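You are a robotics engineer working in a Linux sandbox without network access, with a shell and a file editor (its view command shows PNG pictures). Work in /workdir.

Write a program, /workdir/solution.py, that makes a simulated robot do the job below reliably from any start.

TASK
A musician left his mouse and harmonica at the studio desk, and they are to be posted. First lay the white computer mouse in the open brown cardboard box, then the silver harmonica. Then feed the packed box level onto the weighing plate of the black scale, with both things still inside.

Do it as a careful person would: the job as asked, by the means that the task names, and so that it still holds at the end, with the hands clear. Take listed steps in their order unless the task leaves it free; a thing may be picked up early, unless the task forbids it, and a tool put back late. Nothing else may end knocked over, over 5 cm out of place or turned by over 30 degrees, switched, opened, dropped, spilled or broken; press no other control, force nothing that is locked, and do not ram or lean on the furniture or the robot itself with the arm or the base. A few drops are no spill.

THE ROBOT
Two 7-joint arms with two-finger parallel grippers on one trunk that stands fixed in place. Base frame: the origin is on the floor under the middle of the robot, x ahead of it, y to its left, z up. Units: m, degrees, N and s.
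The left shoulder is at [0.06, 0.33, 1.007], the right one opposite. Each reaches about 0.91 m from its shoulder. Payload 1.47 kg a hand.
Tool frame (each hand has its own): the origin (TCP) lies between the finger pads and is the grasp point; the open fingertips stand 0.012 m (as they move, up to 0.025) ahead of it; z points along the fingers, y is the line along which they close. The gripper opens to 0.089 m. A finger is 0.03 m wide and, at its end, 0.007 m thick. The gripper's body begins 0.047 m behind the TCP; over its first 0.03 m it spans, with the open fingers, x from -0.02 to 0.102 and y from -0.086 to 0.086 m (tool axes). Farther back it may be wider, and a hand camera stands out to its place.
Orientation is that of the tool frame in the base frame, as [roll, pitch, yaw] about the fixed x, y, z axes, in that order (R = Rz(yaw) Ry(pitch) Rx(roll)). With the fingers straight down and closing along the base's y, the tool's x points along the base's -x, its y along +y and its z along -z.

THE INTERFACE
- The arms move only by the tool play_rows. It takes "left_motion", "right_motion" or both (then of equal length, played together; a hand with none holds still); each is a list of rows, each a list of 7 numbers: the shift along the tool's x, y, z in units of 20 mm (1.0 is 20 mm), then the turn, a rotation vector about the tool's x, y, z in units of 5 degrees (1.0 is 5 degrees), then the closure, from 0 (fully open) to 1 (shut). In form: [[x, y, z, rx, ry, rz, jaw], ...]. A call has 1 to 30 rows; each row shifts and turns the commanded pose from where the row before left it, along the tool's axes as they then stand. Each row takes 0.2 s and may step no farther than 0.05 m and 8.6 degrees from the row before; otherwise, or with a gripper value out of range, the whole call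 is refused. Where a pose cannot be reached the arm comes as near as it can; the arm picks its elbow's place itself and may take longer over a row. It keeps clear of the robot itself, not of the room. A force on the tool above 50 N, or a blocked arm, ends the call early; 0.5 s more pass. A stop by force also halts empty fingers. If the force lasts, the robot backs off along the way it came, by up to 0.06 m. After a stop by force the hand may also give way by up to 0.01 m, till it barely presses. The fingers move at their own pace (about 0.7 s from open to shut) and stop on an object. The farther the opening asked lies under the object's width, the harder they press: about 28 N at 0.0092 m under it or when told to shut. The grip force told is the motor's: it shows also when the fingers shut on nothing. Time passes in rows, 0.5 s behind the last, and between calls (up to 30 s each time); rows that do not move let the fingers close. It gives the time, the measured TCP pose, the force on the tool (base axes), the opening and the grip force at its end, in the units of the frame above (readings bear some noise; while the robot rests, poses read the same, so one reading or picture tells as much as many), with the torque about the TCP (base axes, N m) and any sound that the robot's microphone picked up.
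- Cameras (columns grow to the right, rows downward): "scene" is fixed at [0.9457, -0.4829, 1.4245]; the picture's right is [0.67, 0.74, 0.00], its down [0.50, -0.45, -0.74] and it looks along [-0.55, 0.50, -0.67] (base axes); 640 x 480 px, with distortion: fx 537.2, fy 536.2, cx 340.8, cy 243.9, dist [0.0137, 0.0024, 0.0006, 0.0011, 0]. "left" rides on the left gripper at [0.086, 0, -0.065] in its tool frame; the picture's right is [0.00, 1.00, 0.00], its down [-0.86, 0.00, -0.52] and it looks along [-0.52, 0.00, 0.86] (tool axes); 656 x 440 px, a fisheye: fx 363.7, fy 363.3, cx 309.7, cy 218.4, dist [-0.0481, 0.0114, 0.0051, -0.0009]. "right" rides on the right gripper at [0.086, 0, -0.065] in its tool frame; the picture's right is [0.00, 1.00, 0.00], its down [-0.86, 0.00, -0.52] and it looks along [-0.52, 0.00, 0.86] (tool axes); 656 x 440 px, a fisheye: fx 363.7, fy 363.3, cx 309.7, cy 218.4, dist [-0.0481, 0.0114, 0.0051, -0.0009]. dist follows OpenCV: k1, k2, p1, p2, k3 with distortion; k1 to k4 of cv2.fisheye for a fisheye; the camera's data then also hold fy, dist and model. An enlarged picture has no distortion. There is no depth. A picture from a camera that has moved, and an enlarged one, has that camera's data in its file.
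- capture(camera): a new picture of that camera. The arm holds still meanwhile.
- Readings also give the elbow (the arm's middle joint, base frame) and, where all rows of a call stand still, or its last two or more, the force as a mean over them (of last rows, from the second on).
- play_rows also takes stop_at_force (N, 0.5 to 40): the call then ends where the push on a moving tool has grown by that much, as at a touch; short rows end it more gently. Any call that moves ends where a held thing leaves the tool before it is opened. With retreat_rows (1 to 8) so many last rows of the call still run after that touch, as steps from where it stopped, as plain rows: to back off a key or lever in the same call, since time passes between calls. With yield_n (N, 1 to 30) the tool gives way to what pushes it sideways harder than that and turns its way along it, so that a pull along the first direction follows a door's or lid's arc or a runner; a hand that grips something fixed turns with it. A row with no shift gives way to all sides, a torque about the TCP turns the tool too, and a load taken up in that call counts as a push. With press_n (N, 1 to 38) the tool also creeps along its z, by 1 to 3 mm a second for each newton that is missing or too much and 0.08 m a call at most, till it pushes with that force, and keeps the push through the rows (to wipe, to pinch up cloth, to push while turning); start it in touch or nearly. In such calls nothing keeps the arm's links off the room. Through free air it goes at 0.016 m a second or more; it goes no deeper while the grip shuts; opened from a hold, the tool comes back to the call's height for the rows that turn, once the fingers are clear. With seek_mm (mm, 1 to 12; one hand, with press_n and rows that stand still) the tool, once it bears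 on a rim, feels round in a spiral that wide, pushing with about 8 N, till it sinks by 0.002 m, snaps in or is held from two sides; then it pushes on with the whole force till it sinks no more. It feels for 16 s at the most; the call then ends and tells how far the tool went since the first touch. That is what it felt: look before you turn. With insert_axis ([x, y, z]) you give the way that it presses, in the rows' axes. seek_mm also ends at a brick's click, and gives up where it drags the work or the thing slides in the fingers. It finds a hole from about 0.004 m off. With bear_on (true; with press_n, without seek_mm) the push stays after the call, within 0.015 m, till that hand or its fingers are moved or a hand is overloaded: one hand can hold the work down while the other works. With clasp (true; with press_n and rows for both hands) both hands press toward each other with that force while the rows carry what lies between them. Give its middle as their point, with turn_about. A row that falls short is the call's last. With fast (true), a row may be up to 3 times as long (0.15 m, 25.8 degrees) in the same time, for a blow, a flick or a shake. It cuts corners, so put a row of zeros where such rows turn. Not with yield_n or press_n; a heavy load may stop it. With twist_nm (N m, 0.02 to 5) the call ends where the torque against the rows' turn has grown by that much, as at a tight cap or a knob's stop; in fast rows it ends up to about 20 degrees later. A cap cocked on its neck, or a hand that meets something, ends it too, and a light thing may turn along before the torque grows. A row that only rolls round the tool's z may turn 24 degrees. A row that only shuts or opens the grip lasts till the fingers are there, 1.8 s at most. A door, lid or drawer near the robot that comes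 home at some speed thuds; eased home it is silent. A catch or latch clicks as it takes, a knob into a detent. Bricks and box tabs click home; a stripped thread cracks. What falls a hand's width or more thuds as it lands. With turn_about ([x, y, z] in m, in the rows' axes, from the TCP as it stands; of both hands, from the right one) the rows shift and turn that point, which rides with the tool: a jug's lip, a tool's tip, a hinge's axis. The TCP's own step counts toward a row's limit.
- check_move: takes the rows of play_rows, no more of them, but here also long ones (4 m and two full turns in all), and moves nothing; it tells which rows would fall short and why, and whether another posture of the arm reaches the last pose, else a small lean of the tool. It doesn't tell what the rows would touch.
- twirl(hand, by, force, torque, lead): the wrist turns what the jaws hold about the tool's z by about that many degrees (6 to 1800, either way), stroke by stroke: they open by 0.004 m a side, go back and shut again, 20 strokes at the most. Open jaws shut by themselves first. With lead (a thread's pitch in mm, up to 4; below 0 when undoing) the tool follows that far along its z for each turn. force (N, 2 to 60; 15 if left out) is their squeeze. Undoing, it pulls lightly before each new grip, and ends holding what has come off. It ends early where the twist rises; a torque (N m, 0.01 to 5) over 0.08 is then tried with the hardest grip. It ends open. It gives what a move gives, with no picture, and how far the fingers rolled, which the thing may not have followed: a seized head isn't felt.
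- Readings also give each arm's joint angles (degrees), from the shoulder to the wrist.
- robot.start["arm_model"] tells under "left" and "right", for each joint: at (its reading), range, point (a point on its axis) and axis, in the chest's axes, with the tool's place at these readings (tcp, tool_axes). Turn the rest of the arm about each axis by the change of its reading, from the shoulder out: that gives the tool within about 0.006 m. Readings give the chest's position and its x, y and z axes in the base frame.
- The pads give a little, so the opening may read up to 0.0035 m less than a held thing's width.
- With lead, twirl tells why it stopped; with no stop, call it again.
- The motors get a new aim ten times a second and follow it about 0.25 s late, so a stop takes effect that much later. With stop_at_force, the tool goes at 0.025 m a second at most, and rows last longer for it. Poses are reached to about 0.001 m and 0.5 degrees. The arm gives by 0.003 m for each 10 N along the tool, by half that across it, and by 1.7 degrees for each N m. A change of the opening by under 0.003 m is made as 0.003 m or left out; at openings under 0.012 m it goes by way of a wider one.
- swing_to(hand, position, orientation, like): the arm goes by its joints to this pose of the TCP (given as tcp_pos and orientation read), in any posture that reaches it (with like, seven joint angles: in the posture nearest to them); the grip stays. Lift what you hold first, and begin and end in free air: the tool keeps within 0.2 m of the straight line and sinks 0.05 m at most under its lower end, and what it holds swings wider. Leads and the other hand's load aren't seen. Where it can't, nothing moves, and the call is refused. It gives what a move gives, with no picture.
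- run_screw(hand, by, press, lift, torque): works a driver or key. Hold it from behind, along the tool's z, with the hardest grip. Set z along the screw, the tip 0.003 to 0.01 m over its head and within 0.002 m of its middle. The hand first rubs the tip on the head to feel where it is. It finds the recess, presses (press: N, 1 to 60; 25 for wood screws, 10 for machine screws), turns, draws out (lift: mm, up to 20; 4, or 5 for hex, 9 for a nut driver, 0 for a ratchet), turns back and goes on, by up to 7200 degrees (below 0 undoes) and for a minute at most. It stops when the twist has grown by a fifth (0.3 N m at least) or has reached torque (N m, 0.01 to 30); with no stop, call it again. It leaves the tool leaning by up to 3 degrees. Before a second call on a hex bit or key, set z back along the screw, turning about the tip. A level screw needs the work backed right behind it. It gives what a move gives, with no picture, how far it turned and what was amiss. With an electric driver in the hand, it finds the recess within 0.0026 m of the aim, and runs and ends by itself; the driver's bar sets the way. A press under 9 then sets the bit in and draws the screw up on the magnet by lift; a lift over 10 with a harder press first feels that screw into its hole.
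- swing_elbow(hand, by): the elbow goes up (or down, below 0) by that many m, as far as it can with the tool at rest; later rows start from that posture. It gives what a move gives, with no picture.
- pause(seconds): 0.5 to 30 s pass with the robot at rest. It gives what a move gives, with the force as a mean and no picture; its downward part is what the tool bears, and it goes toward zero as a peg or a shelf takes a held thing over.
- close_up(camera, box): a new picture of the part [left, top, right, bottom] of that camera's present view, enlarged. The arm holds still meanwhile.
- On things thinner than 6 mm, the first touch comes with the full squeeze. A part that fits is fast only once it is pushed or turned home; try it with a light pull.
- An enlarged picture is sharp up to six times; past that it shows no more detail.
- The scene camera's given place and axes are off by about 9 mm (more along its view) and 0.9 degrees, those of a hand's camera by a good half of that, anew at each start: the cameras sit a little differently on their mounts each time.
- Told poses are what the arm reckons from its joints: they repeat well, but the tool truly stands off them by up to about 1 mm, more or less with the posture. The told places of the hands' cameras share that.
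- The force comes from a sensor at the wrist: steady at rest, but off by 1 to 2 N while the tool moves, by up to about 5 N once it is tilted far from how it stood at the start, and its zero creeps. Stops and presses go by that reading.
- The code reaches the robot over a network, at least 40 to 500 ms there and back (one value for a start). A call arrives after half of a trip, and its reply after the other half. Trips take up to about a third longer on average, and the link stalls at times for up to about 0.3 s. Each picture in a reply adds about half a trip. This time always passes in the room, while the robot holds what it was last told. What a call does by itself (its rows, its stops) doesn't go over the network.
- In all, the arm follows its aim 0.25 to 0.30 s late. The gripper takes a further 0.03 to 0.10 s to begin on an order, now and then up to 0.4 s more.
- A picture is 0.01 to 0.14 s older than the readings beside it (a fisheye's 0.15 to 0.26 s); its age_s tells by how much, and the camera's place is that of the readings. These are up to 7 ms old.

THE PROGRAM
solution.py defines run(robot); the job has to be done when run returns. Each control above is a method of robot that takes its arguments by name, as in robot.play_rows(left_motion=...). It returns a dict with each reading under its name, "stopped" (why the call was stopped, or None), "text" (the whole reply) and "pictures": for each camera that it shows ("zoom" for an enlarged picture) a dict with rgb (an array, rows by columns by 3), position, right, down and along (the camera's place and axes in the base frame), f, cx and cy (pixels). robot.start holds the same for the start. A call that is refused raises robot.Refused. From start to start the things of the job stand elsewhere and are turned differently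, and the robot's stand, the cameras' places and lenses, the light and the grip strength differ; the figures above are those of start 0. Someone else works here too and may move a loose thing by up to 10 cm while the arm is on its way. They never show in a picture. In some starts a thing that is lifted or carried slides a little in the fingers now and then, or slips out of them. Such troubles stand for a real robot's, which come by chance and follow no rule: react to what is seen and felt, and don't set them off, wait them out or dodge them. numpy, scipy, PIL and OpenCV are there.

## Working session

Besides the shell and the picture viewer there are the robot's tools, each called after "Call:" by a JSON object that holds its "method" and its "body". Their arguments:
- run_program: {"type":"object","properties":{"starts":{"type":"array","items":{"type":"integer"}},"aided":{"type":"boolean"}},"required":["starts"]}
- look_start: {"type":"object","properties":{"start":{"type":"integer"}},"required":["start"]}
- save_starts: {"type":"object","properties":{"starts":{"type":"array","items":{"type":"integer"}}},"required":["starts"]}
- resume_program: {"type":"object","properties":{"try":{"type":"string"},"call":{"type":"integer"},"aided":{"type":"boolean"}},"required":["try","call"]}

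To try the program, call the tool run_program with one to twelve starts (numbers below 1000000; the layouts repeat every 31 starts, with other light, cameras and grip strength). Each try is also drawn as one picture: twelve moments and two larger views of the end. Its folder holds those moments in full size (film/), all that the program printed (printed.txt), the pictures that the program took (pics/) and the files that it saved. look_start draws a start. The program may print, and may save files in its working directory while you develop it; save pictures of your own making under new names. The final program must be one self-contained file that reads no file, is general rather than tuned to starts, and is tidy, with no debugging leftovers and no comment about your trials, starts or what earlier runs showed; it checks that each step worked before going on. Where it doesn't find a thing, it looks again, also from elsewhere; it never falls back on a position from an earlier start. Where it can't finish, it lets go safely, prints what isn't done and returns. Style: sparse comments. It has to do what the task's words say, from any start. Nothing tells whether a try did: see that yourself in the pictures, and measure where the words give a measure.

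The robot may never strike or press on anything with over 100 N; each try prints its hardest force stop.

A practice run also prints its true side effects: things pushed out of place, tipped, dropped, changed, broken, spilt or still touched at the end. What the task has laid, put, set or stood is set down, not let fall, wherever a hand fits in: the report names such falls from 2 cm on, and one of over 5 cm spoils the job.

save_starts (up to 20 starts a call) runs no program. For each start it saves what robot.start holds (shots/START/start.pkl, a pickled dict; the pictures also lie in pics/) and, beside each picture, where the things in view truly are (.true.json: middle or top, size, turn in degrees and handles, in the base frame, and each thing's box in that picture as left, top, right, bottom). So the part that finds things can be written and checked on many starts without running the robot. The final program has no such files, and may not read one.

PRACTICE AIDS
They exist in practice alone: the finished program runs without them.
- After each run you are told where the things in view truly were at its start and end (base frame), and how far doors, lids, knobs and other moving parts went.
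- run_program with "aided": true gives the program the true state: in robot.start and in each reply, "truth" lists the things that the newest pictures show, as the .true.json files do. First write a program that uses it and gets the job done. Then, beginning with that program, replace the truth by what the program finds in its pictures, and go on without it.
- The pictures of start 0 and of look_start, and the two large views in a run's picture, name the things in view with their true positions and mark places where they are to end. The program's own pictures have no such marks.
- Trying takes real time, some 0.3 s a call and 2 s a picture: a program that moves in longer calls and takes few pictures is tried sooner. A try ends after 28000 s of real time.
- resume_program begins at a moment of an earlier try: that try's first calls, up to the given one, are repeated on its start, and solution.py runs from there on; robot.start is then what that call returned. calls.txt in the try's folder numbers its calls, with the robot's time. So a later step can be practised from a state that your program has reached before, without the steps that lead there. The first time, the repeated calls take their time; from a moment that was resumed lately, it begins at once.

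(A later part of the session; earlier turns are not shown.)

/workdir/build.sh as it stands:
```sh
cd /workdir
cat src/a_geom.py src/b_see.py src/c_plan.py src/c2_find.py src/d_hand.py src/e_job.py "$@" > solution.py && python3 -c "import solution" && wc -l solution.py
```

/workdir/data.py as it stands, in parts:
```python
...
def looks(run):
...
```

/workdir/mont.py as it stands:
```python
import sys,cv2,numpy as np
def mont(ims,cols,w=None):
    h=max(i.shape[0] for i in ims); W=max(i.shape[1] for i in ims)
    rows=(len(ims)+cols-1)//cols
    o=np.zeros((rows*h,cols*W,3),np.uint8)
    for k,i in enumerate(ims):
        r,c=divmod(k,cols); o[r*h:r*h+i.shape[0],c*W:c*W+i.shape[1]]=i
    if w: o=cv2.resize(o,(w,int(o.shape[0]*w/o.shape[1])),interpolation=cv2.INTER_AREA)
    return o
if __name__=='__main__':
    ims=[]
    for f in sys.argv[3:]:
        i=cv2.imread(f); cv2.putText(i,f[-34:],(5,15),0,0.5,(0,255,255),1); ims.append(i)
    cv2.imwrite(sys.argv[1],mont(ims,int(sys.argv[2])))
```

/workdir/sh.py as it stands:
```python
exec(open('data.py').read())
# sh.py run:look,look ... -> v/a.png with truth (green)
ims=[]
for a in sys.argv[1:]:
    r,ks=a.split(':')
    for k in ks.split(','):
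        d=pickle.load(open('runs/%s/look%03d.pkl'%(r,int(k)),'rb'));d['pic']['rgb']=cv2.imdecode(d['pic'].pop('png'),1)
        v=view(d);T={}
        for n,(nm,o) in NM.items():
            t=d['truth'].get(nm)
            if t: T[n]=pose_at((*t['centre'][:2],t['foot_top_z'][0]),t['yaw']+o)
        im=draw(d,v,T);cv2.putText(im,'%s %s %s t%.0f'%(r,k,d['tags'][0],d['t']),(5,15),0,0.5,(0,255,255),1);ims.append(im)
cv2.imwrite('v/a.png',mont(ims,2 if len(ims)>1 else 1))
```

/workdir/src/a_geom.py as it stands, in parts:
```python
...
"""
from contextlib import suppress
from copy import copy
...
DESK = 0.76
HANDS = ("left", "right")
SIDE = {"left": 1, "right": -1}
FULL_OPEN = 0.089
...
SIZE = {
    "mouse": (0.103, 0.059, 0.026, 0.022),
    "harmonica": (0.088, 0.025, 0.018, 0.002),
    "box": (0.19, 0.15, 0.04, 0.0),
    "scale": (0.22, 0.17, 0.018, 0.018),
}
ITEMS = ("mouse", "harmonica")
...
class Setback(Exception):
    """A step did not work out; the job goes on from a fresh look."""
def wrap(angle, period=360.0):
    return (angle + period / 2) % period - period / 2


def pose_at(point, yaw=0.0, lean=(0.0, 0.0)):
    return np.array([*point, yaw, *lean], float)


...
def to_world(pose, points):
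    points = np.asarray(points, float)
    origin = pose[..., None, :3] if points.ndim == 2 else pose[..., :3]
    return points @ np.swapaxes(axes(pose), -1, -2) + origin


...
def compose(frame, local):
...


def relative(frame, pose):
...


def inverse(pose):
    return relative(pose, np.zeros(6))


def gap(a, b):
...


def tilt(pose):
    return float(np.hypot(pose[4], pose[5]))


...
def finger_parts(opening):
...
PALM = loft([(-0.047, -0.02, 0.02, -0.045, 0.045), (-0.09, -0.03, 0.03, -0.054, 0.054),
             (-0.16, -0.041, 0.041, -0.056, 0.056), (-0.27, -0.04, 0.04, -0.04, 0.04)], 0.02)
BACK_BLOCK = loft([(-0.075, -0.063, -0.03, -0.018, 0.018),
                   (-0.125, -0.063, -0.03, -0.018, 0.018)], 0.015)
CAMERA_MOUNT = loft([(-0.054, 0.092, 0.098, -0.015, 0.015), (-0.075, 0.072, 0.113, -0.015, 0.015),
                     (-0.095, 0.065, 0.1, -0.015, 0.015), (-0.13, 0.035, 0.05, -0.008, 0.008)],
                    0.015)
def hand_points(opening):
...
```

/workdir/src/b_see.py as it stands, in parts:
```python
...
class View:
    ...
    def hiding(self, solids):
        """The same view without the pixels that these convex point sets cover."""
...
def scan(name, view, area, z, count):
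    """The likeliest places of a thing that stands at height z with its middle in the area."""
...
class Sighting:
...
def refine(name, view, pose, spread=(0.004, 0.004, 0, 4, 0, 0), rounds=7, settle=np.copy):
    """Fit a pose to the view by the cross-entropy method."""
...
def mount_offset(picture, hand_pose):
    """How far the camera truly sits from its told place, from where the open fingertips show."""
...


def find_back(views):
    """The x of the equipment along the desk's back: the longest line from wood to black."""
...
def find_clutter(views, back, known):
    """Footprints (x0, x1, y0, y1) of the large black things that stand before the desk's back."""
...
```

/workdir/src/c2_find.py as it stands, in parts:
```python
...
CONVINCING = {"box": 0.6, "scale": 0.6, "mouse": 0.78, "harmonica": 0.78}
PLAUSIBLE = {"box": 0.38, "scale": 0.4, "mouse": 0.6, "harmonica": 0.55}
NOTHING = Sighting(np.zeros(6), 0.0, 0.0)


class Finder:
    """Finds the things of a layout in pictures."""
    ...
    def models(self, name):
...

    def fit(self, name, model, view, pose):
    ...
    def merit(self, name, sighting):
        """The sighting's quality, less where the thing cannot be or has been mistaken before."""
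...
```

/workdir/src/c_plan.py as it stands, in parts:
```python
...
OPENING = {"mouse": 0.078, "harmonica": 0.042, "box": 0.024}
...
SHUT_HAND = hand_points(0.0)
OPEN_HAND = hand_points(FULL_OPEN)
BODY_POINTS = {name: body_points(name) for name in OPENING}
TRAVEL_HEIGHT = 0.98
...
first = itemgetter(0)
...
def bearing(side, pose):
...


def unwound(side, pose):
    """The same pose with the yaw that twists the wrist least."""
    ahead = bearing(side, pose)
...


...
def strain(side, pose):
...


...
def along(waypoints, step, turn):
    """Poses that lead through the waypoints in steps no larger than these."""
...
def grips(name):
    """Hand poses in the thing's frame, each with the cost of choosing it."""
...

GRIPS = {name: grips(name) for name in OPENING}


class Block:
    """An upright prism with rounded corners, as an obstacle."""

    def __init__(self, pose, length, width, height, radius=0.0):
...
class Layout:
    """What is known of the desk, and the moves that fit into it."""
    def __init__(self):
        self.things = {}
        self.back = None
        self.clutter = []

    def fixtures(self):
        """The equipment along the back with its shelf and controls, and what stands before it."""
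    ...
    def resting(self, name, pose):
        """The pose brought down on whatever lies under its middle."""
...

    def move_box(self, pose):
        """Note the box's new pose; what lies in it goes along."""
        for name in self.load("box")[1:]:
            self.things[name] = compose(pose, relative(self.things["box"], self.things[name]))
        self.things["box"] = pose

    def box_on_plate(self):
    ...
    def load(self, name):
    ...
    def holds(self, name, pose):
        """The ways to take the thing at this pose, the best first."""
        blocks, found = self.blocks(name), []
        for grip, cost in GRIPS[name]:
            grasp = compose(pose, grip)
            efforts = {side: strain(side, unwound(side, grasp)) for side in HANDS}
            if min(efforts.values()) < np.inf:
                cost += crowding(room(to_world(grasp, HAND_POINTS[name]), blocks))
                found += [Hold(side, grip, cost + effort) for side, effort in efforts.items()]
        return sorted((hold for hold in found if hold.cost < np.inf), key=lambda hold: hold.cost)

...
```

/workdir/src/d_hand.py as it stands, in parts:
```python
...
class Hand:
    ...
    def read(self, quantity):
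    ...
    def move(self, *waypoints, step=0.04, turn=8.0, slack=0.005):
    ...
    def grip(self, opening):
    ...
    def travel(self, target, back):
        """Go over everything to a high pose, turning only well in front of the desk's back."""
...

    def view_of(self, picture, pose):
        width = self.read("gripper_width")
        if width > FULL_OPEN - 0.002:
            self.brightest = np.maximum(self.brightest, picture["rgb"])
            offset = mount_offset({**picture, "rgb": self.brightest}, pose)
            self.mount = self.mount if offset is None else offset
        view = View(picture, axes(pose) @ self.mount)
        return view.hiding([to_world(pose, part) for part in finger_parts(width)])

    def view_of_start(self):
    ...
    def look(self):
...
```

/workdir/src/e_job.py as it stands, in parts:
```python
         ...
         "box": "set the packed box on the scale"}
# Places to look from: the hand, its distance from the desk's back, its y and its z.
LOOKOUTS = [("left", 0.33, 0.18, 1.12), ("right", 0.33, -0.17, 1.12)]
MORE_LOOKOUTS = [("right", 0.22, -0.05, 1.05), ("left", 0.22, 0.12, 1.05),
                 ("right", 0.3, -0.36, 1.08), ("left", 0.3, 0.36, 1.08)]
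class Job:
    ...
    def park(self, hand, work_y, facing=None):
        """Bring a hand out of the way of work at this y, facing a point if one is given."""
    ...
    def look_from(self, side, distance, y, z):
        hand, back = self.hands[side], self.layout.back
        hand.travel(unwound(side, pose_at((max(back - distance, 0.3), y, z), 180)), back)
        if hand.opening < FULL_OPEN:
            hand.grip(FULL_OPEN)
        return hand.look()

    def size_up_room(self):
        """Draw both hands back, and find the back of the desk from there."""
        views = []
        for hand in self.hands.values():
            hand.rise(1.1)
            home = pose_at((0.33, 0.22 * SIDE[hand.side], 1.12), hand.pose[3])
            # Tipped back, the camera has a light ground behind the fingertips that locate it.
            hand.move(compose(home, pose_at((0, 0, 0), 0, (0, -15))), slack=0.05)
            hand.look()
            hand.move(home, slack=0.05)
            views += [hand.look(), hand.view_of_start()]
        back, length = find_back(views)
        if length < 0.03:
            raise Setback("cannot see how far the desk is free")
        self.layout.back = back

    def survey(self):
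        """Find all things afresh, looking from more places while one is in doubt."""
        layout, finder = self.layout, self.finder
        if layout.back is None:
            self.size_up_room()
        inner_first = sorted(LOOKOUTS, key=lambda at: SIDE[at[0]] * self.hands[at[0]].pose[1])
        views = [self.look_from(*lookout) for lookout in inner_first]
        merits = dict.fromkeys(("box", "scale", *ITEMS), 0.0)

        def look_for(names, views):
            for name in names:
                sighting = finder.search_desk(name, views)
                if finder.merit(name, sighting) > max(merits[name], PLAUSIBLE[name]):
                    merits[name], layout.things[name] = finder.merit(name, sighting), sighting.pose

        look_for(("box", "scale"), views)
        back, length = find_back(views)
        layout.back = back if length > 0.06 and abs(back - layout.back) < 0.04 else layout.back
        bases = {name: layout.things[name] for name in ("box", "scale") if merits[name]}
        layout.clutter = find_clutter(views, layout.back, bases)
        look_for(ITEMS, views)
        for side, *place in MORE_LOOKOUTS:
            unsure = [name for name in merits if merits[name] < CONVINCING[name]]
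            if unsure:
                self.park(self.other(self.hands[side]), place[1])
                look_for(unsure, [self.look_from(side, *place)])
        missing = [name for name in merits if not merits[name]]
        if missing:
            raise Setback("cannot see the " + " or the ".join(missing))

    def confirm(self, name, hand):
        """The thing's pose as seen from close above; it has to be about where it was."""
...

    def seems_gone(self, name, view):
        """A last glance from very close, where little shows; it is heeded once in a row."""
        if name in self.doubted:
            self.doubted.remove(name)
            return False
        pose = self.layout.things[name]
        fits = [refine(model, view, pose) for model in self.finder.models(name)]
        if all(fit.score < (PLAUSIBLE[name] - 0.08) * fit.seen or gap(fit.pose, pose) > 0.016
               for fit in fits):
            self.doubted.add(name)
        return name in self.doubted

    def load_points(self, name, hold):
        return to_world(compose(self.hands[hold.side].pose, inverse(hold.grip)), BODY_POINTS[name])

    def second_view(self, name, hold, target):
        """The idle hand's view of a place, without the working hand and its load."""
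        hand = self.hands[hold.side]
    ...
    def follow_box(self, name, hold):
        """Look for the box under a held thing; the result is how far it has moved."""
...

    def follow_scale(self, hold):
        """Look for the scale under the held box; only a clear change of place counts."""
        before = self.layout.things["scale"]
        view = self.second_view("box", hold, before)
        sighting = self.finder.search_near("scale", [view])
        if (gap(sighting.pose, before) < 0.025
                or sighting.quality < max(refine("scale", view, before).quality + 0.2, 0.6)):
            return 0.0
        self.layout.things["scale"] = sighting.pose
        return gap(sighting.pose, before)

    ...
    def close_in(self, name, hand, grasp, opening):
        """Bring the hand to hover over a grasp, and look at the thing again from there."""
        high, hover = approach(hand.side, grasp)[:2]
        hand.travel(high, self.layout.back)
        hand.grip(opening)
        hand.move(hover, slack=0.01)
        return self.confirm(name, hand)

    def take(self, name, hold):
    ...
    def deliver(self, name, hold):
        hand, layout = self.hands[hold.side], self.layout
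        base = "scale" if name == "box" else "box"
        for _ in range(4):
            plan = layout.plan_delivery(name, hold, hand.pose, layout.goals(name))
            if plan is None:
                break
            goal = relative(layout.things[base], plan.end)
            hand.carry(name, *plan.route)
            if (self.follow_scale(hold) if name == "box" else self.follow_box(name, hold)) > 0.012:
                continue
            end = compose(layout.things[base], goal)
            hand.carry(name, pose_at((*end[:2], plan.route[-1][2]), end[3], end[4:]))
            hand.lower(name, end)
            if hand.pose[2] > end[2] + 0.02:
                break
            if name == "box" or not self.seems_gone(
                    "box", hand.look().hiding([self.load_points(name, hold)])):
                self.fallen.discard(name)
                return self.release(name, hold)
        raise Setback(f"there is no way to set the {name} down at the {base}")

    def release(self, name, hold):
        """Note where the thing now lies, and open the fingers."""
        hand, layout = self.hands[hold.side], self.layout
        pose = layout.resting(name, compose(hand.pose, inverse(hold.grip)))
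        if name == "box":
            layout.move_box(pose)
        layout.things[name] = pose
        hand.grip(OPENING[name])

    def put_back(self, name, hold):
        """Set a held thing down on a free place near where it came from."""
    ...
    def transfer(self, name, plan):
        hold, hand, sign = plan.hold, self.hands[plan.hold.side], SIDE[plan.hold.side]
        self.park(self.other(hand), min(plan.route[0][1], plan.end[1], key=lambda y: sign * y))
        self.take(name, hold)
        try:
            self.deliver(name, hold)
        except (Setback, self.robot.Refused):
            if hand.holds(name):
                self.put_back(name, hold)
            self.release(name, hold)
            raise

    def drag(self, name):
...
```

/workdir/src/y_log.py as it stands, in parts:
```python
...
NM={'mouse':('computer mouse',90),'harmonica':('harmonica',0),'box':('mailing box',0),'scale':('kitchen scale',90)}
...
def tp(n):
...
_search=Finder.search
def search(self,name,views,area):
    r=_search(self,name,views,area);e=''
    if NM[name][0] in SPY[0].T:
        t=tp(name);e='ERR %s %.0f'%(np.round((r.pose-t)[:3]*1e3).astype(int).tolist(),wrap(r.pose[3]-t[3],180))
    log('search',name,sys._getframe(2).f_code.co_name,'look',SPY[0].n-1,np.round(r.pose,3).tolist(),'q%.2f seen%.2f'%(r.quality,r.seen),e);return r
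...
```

```bash
cd /workdir && cp -r src src_v1 && python3 - <<'E'
import re
def sub(f,a,b,n=1):
    s=open(f).read();assert s.count(a)>=1,(f,a);assert n!=1 or s.count(a)==1,(f,a,s.count(a));open(f,'w').write(s.replace(a,b))
f='src/c2_find.py'
s=open(f).read()
i=s.index('    def search(self')
s=s[:i]+'''    def rank(self, name, model, view, sighting):
        """Steep and full views count for more, and a thing is presumed to lie flat and stay put."""
        known = self.layout.things.get(name)
        stayed = known is not None and gap(sighting.pose, known) < 0.012
        slant = gap(view.position, sighting.pose) / (view.position[2] - DESK)
        return (self.merit(name, sighting) + 0.1 * sighting.seen + 0.06 * (stayed - slant)
                - 0.25 * (model == "upturned"))

    def search(self, name, views, area, models):
        """The best sighting in an area (x0, x1, y0, y1)."""
        known, options = self.layout.things.get(name), []
        heights = [DESK] + [DESK + SIZE["scale"][2]] * (name == "box" and name in self.handled)
        for view, model in product(views, models):
            seeds = [] if known is None else [known]
            for z in heights:
                seeds += scan(model, view, area, z, 3 if name in ITEMS else 2)
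            for seed in seeds:
                sighting = self.fit(name, model, view, seed)
                # A part of the box fits in several ways, so the other views have a say.
                support = sum(refine(model, other, sighting.pose).score
                              for other in views if name == "box" and other is not view)
                options.append((self.rank(name, model, view, sighting) + support, sighting))
        return max(options, key=first)[1]

    def search_near(self, name, views):
        x, y = self.layout.things[name][:2]
        return self.search(name, views, (x - 0.13, x + 0.13, y - 0.13, y + 0.13), self.models(name))

    def search_desk(self, name, views):
        things, back = self.layout.things, self.layout.back
        if name == "scale" and "box" in things:
            views = [view.hiding([to_world(things["box"], BODY_POINTS["box"])]) for view in views]
        if name in things:
            sighting = self.search_near(name, views)
            if self.merit(name, sighting) > (PLAUSIBLE if name in self.handled else CONVINCING)[name]:
                return sighting
        return self.search(name, views, (back - 0.45, back, -0.6, 0.6), (name,))
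'''
s=s.replace('NOTHING = Sighting(np.zeros(6), 0.0, 0.0)\n','')
open(f,'w').write(s)

f='src/d_hand.py'
sub(f,'''    def view_of(self, picture, pose):''','''    def home(self):
        return pose_at((0.33, 0.22 * SIDE[self.side], 1.12), self.pose[3])

    def askew(self):
        return abs(self.read("joint angles")[2]) > 40

    def right_elbow(self, ):
        """Bring the elbow up, where the joints have room to both sides."""
        pose, sign = self.pose, SIDE[self.side]
        ahead = bearing(self.side, pose)
        with suppress(self.robot.Refused):
            self.readings.update(self.robot.swing_to(
                hand=self.side, position=self.read("tcp_pos"), orientation=self.read("orientation"),
                like=[-sign * ahead, -30, 0, 120, 0, 90, sign * (pose[3] - ahead)]))

    def view_of(self, picture, pose):'''.replace('right_elbow(self, )','lift_elbow(self)'))
sub(f,'''    def home(self):
        return pose_at((0.33, 0.22 * SIDE[self.side], 1.12), self.pose[3])

    def askew(self):
        return abs(self.read("joint angles")[2]) > 40

''','')

f='src/e_job.py'
sub(f,'''# Places to look from:''','''HOME = {side: (0.33, 0.22 * SIDE[side], 1.12) for side in HANDS}
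# Places to look from:''')
sub(f,'''        hand, back = self.hands[side], self.layout.back
        hand.travel(unwound''','''        hand, back = self.hands[side], self.layout.back
        if abs(hand.read("joint angles")[2]) > 45:
            hand.travel(unwound(side, pose_at(HOME[side], 180)), back)
            hand.lift_elbow()
        hand.travel(unwound''')
sub(f,'''            home = pose_at((0.33, 0.22 * SIDE[hand.side], 1.12), hand.pose[3])
''','''            home = pose_at(HOME[hand.side], hand.pose[3])
''')
sub(f,'''            views += [hand.look(), hand.view_of_start()]
        back, length = find_back(views)
''','''            views += [hand.look(), hand.view_of_start()]
        for hand in self.hands.values():
            hand.lift_elbow()
        back, length = find_back(views)
''')
s=open(f).read()
i=s.index('        merits = dict.fromkeys');j=s.index('    def seems_gone')
s=s[:i]+'''        merits = {}

        def look_for(names):
            for name in names:
                sighting = finder.search_desk(name, views)
                merits[name] = finder.merit(name, sighting)
                if merits[name] > PLAUSIBLE[name]:
                    layout.things[name] = sighting.pose

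        def below(least):
            return [name for name in merits if merits[name] <= least[name]]

        look_for(("box", "scale"))
        back, length = find_back(views)
        layout.back = back if length > 0.06 and abs(back - layout.back) < 0.04 else layout.back
        bases = {name: layout.things[name] for name in merits if name not in below(PLAUSIBLE)}
        layout.clutter = find_clutter(views, layout.back, bases)
        look_for(ITEMS)
        for side, *place in MORE_LOOKOUTS:
            if below(CONVINCING):
                self.park(self.other(self.hands[side]), place[1])
                views.append(self.look_from(side, *place))
                look_for(below(CONVINCING))
        if below(PLAUSIBLE):
            raise Setback("cannot see the " + " or the ".join(below(PLAUSIBLE)))

    def second_view(self, hand, target, load):
        """The idle hand's view of a place, without the working hand and its load."""
        self.park(self.other(hand), hand.pose[1], facing=target[:3])
        parts = [*finger_parts(hand.opening), PALM, BACK_BLOCK, CAMERA_MOUNT]
        return self.other(hand).look().hiding([*load, *(to_world(hand.pose, p) for p in parts)])

    def follow(self, name, hand, load=()):
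        """Find the thing again from close above; the result is how far it has moved."""
        layout, finder = self.layout, self.finder
        before, views = layout.things[name], [hand.look().hiding(load)]
        sighting = finder.search_near(name, views)
        if name == "box" and (sighting.quality < 0.5 or offset(sighting.pose, before) > 0.015):
            sighting = finder.search_near(name, views + [self.second_view(hand, before, load)])
        if sighting.quality < PLAUSIBLE[name]:
            finder.decoys[name].append(before)
            raise Setback(f"the {name} is not where it was")
        sighting.pose[3] = before[3] + wrap(sighting.pose[3] - before[3], 180)
        layout.move(name, sighting.pose)
        return offset(sighting.pose, before)

'''+s[j:]
i=s.index('    def load_points');j=s.index('    def follow_scale')
s=s[:i]+'''    def load_points(self, name, hold):
        pose = compose(self.hands[hold.side].pose, inverse(hold.grip))
        return [to_world(pose, BODY_POINTS[name])]

'''+s[j:]
open(f,'w').write(s)
sub(f,'''    def follow_scale(self, hold):''','''    def follow_scale(self, hand, load):''')
sub(f,'''self.second_view("box", hold, before)''','''self.second_view(hand, before, load)''')
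sub(f,'''        return self.confirm(name, hand)
''','''        if self.follow(name, hand) > 0.03:
            raise Setback(f"the {name} has moved")
        return self.layout.things[name]
''')
sub(f,'''            if (self.follow_scale(hold) if name == "box" else self.follow_box(name, hold)) > 0.012:
                continue
''','''            load = self.load_points(name, hold)
            moved = self.follow_scale(hand, load) if name == "box" else self.follow(base, hand, load)
            if moved > 0.012:
                continue
''')
sub(f,'''hand.look().hiding([self.load_points(name, hold)])):''','''hand.look().hiding(self.load_points(name, hold))):''')
sub(f,'''        pose = layout.resting(name, compose(hand.pose, inverse(hold.grip)))
        if name == "box":
            layout.move_box(pose)
        layout.things[name] = pose
''','''        layout.move(name, layout.resting(name, compose(hand.pose, inverse(hold.grip))))
''')
sub(f,'''        self.take(name, hold)
        try:
            self.deliver(name, hold)
        except (Setback, self.robot.Refused):
            if hand.holds(name):
                self.put_back(name, hold)
            self.release(name, hold)
            raise
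''','''        self.layout.attempts[kind_of(name, hold.side, hold.grip)] += 1
        self.take(name, hold)
        try:
            self.deliver(name, hold)
        except (Setback, self.robot.Refused):
            if hand.holds(name):
                self.put_back(name, hold)
            self.release(name, hold)
            raise
''')

f='src/c_plan.py'
sub(f,'''    def move_box(self, pose):
        """Note the box's new pose; what lies in it goes along."""
        for name in self.load("box")[1:]:
            self.things[name] = compose(pose, relative(self.things["box"], self.things[name]))
        self.things["box"] = pose
''','''    def move(self, name, pose):
        """Note a thing's new pose; what lies in it goes along."""
        for item in self.load(name)[1:]:
            self.things[item] = compose(pose, relative(self.things[name], self.things[item]))
        self.things[name] = pose
''')
sub(f,'OPEN_HAND = hand_points(FULL_OPEN)\n','')
sub(f,'''        self.clutter = []
''','''        self.clutter = []
        self.attempts = Counter()
''')
sub(f,'''        """The ways to take the thing at this pose, the best first."""''','''        """The ways to take the thing at this pose, the best and least tried first."""''')
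sub(f,'''            efforts = {side: strain(side, unwound(side, grasp)) for side in HANDS}
''','''            efforts = {side: strain(side, unwound(side, grasp))
                       + 0.5 * self.attempts[kind_of(name, side, grip)] ** 2 for side in HANDS}
''')
sub(f,'''GRIPS = {name: grips(name) for name in OPENING}
''','''GRIPS = {name: grips(name) for name in OPENING}


def kind_of(name, side, grip):
    return name, side, round(grip[3] / 90) % 4
''')
f='src/a_geom.py'
sub(f,'from contextlib','from collections import Counter\nfrom contextlib')
sub(f,'''def tilt(pose):''','''def offset(a, b):
    """About how far a thing's outline moves between two poses; half turns don't count."""
    return gap(a, b) + abs(wrap(a[3] - b[3], 180)) / 900


def tilt(pose):''')
f='src/d_hand.py'
sub(f,'''            offset = mount_offset({**picture, "rgb": self.brightest}, pose)
            self.mount = self.mount if offset is None else offset
''','''            mount = mount_offset({**picture, "rgb": self.brightest}, pose)
            self.mount = self.mount if mount is None else mount
''')
f='src/y_log.py'
sub(f,'def search(self,name,views,area):\n    r=_search(self,name,views,area)','def search(self,name,views,area,models):\n    r=_search(self,name,views,area,models)')
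E
sh build.sh src/y_log.py
cat > t15.py <<'E'
# follow(box) offline: own view, then with a second view
exec(open('data.py').read());exec(open('src/c2_find.py').read())
for r,pairs in (('010_start47',[(12,13),(14,15),(16,17),(18,19)]),('010_start49',[(22,23),(24,25)])):
    D=looks('runs/'+r)
    for a,b in pairs:
        L=Layout();T=D[a]['truth'];L.things={n:tp(T,n) for n in NM};L.things['box'][2]=DESK;L.back=.818;F=Finder(L)
        hp=D[a]['pose'];n='mouse' if D[a]['width']>.05 else 'harmonica';load=[to_world(L.things[n],BODY_POINTS[n])];del L.things[n]
        parts=[*finger_parts(D[a]['width']), PALM, BACK_BLOCK, CAMERA_MOUNT]
        vs=[view(D[a]).hiding(load),view(D[b]).hiding(load+[to_world(hp,p) for p in parts])]
        for k in (vs[:1],vs[1:],vs):
            t=time.time();s=F.search_near('box',k);print(r,a,len(k),np.round((s.pose-L.things['box'])[:2]*1e3),round(wrap(s.pose[3]-L.things['box'][3],180)),'q%.2f %.2f t%.1f'%(s.quality,s.seen,time.time()-t))
E
sed -n 8,9p t1.py; python3 t15.py; python3 sh.py 010_start47:12,13 010_start49:22,23
```

```text
1295 solution.py
def tp(T,n):
    t=T[NM[n][0]];return pose_at((*t['centre'][:2],t['foot_top_z'][0]),t['yaw']+NM[n][1])
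010_start47 12 1 [-1.  2.] 0 q0.76 0.57 t0.4
010_start47 12 1 [ 3. -0.] 0 q0.67 0.77 t0.3
010_start47 12 2 [-1.  2.] 0 q0.76 0.57 t1.2
010_start47 14 1 [2. 2.] 1 q0.67 0.49 t0.6
010_start47 14 1 [4. 1.] 0 q0.47 0.75 t0.4
010_start47 14 2 [2. 2.] 1 q0.67 0.49 t1.1
010_start47 16 1 [25. 13.] 90 q0.70 0.47 t0.5
010_start47 16 1 [ 4. -1.] -1 q0.54 0.76 t0.4
010_start47 16 2 [1. 1.] -1 q0.59 0.59 t1.3
010_start47 18 1 [2. 2.] 0 q0.63 0.49 t0.5
010_start47 18 1 [4. 1.] -1 q0.55 0.78 t0.4
010_start47 18 2 [2. 2.] 0 q0.63 0.49 t1.2
010_start49 22 1 [  9. -24.] -90 q0.84 0.52 t0.3
010_start49 22 1 [-11.   6.] 1 q0.37 0.85 t0.4
010_start49 22 2 [  9. -24.] -90 q0.84 0.52 t1.4
010_start49 24 1 [-2.  4.] 0 q0.78 0.61 t0.5
010_start49 24 1 [-8.  6.] 1 q0.36 0.72 t0.4
010_start49 24 2 [-2.  4.] 0 q0.78 0.61 t1.2
```

View /workdir/v/a.png

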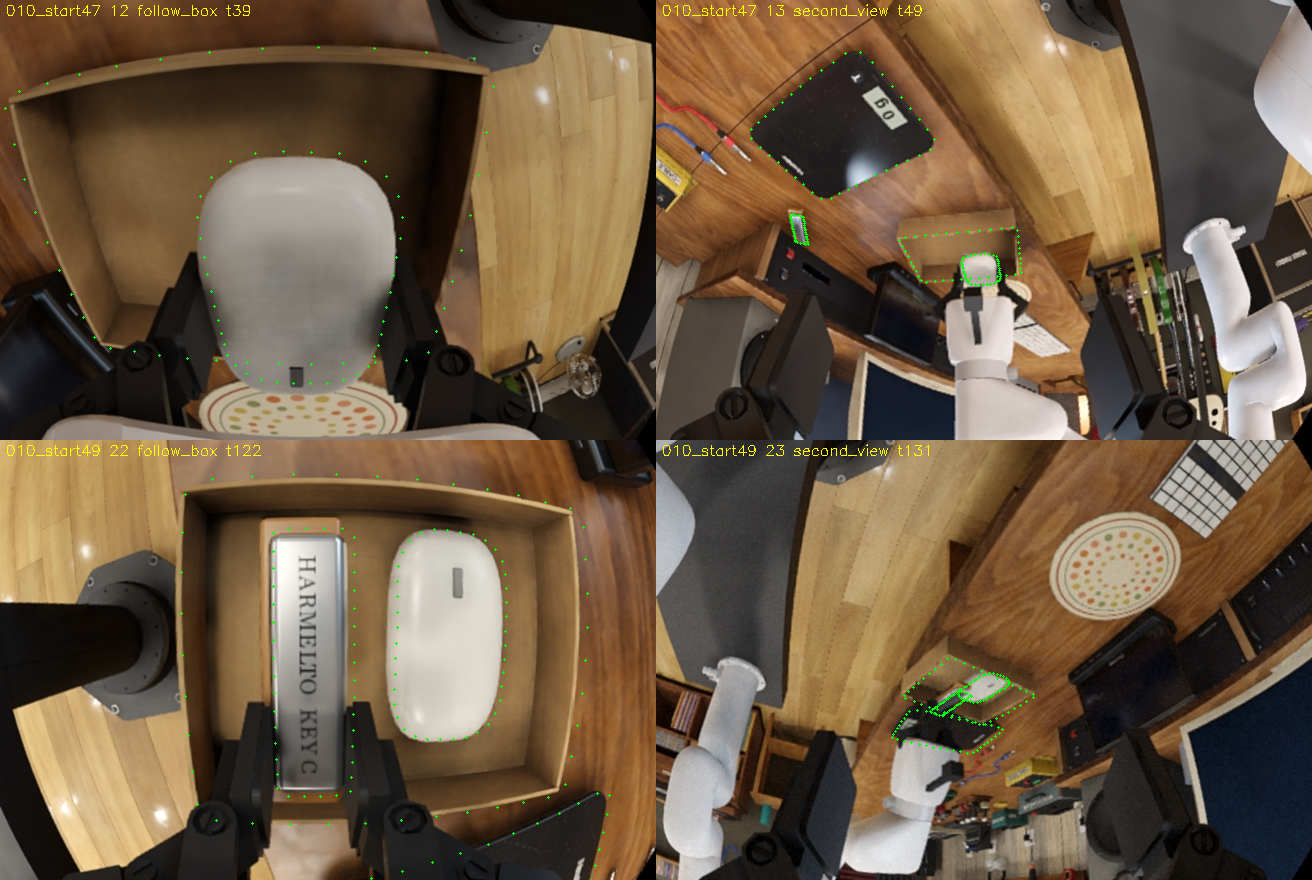

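```bash
cd /workdir && cat > t16.py <<'E'
exec(open('data.py').read())
from multiprocessing import Pool
def one(r):
    out=[]
    for d in looks(r):
        T=d['truth'];tag=d['tags'][0]
        if 'mailing box' not in d['fresh'] or T['mailing box']['tilt']>3: continue
        p=tp(T,'box')
        if tag in('follow_box',) or (tag=='follow' and d['tags'][1]=='deliver'):
            n='mouse' if d['width']>.05 else 'harmonica';load=[to_world(tp(T,n),BODY_POINTS[n])]
        elif tag in('confirm','follow') and abs(d['width']-.024)<.003: load=[]
        else: continue
        v=view(d).hiding(load);c=[refine('box',v,s) for s in [p]+scan('box',v,(p[0]-.13,p[0]+.13,p[1]-.13,p[1]+.13),p[2],4)]
        out.append((r[5:],d['f'][-7:-4],tag,[(offset(s.pose,p),s.score,s.seen) for s in c]))
    return out
if __name__=='__main__':
    R=sorted(glob.glob('runs/00[679]_*')+glob.glob('runs/01*_*'))
    O=sum(Pool().map(one,R),[]);pickle.dump(O,open('v/t16.pkl','wb'));print(len(O))
    for nm,f in [('q+.1s',lambda s,n:s/max(n,.45)+.1*n),('q+.3s',lambda s,n:s/max(n,.45)+.3*n),('q+.6s',lambda s,n:s/max(n,.45)+.6*n),('score',lambda s,n:s),('score-.2s',lambda s,n:s-.2*n),('score-.35s',lambda s,n:s-.35*n)]:
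        m=[max([f(s,n) for o,s,n in c if o<.012]+[-9])-max([f(s,n) for o,s,n in c if o>=.012]+[-9]) for *_,c in O]
        print(nm,np.sort(m)[:14].round(2),np.median(m).round(2))
    print('true offs',np.percentile([c[0][0] for *_,c in O],[50,90,100]),'q',np.percentile([c[0][1]/c[0][2] for *_,c in O],[0,5,50]))
E
time python3 t16.py
```

```text
multiprocessing.pool.RemoteTraceback: 
"""
Traceback (most recent call last):
  File "/workdir/t16.py", line 5, in one
    for d in looks(r):
             ~~~~~^^^
  File "<string>", line 13, in looks
IndexError: list index out of range
"""

The above exception was the direct cause of the following exception:

Traceback (most recent call last):
  File "/workdir/t16.py", line 18, in <module>
    O=sum(Pool().map(one,R),[]);pickle.dump(O,open('v/t16.pkl','wb'));print(len(O))
          ~~~~~~~~~~^^^^^^^
IndexError: list index out of range

real	0m20.730s
user	0m38.398s
sys	0m0.739s
```

```bash
cd /workdir && rm -rf runs/011_* && time python3 t16.py
```

```text
94
q+.1s [-0.21 -0.11 -0.11 -0.1  -0.1  -0.1  -0.1  -0.09 -0.08 -0.08 -0.08 -0.07
 -0.07 -0.06] 0.09
q+.3s [-0.16 -0.13 -0.1  -0.09 -0.09 -0.07 -0.07 -0.07 -0.06 -0.06 -0.06 -0.05
 -0.05 -0.05] 0.1
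q+.6s [-0.15 -0.1  -0.1  -0.08 -0.08 -0.07 -0.07 -0.06 -0.04 -0.04 -0.04 -0.04
 -0.03 -0.02] 0.12
score [-0.05 -0.04 -0.03 -0.03 -0.02 -0.01 -0.01 -0.01 -0.01 -0.01  0.    0.
  0.    0.01] 0.09
score-.2s [-0.05 -0.04 -0.04 -0.03 -0.03 -0.03 -0.03 -0.02 -0.01 -0.01 -0.01 -0.01
 -0.    0.  ] 0.08
score-.35s [-0.06 -0.06 -0.04 -0.04 -0.04 -0.04 -0.03 -0.03 -0.03 -0.02 -0.02 -0.02
 -0.02 -0.  ] 0.07
true offs [0.00310217 0.00625712 0.00997613] q [0.28462466 0.51767056 0.74243325]
real	0m21.055s
user	0m37.935s
sys	0m0.691s
```

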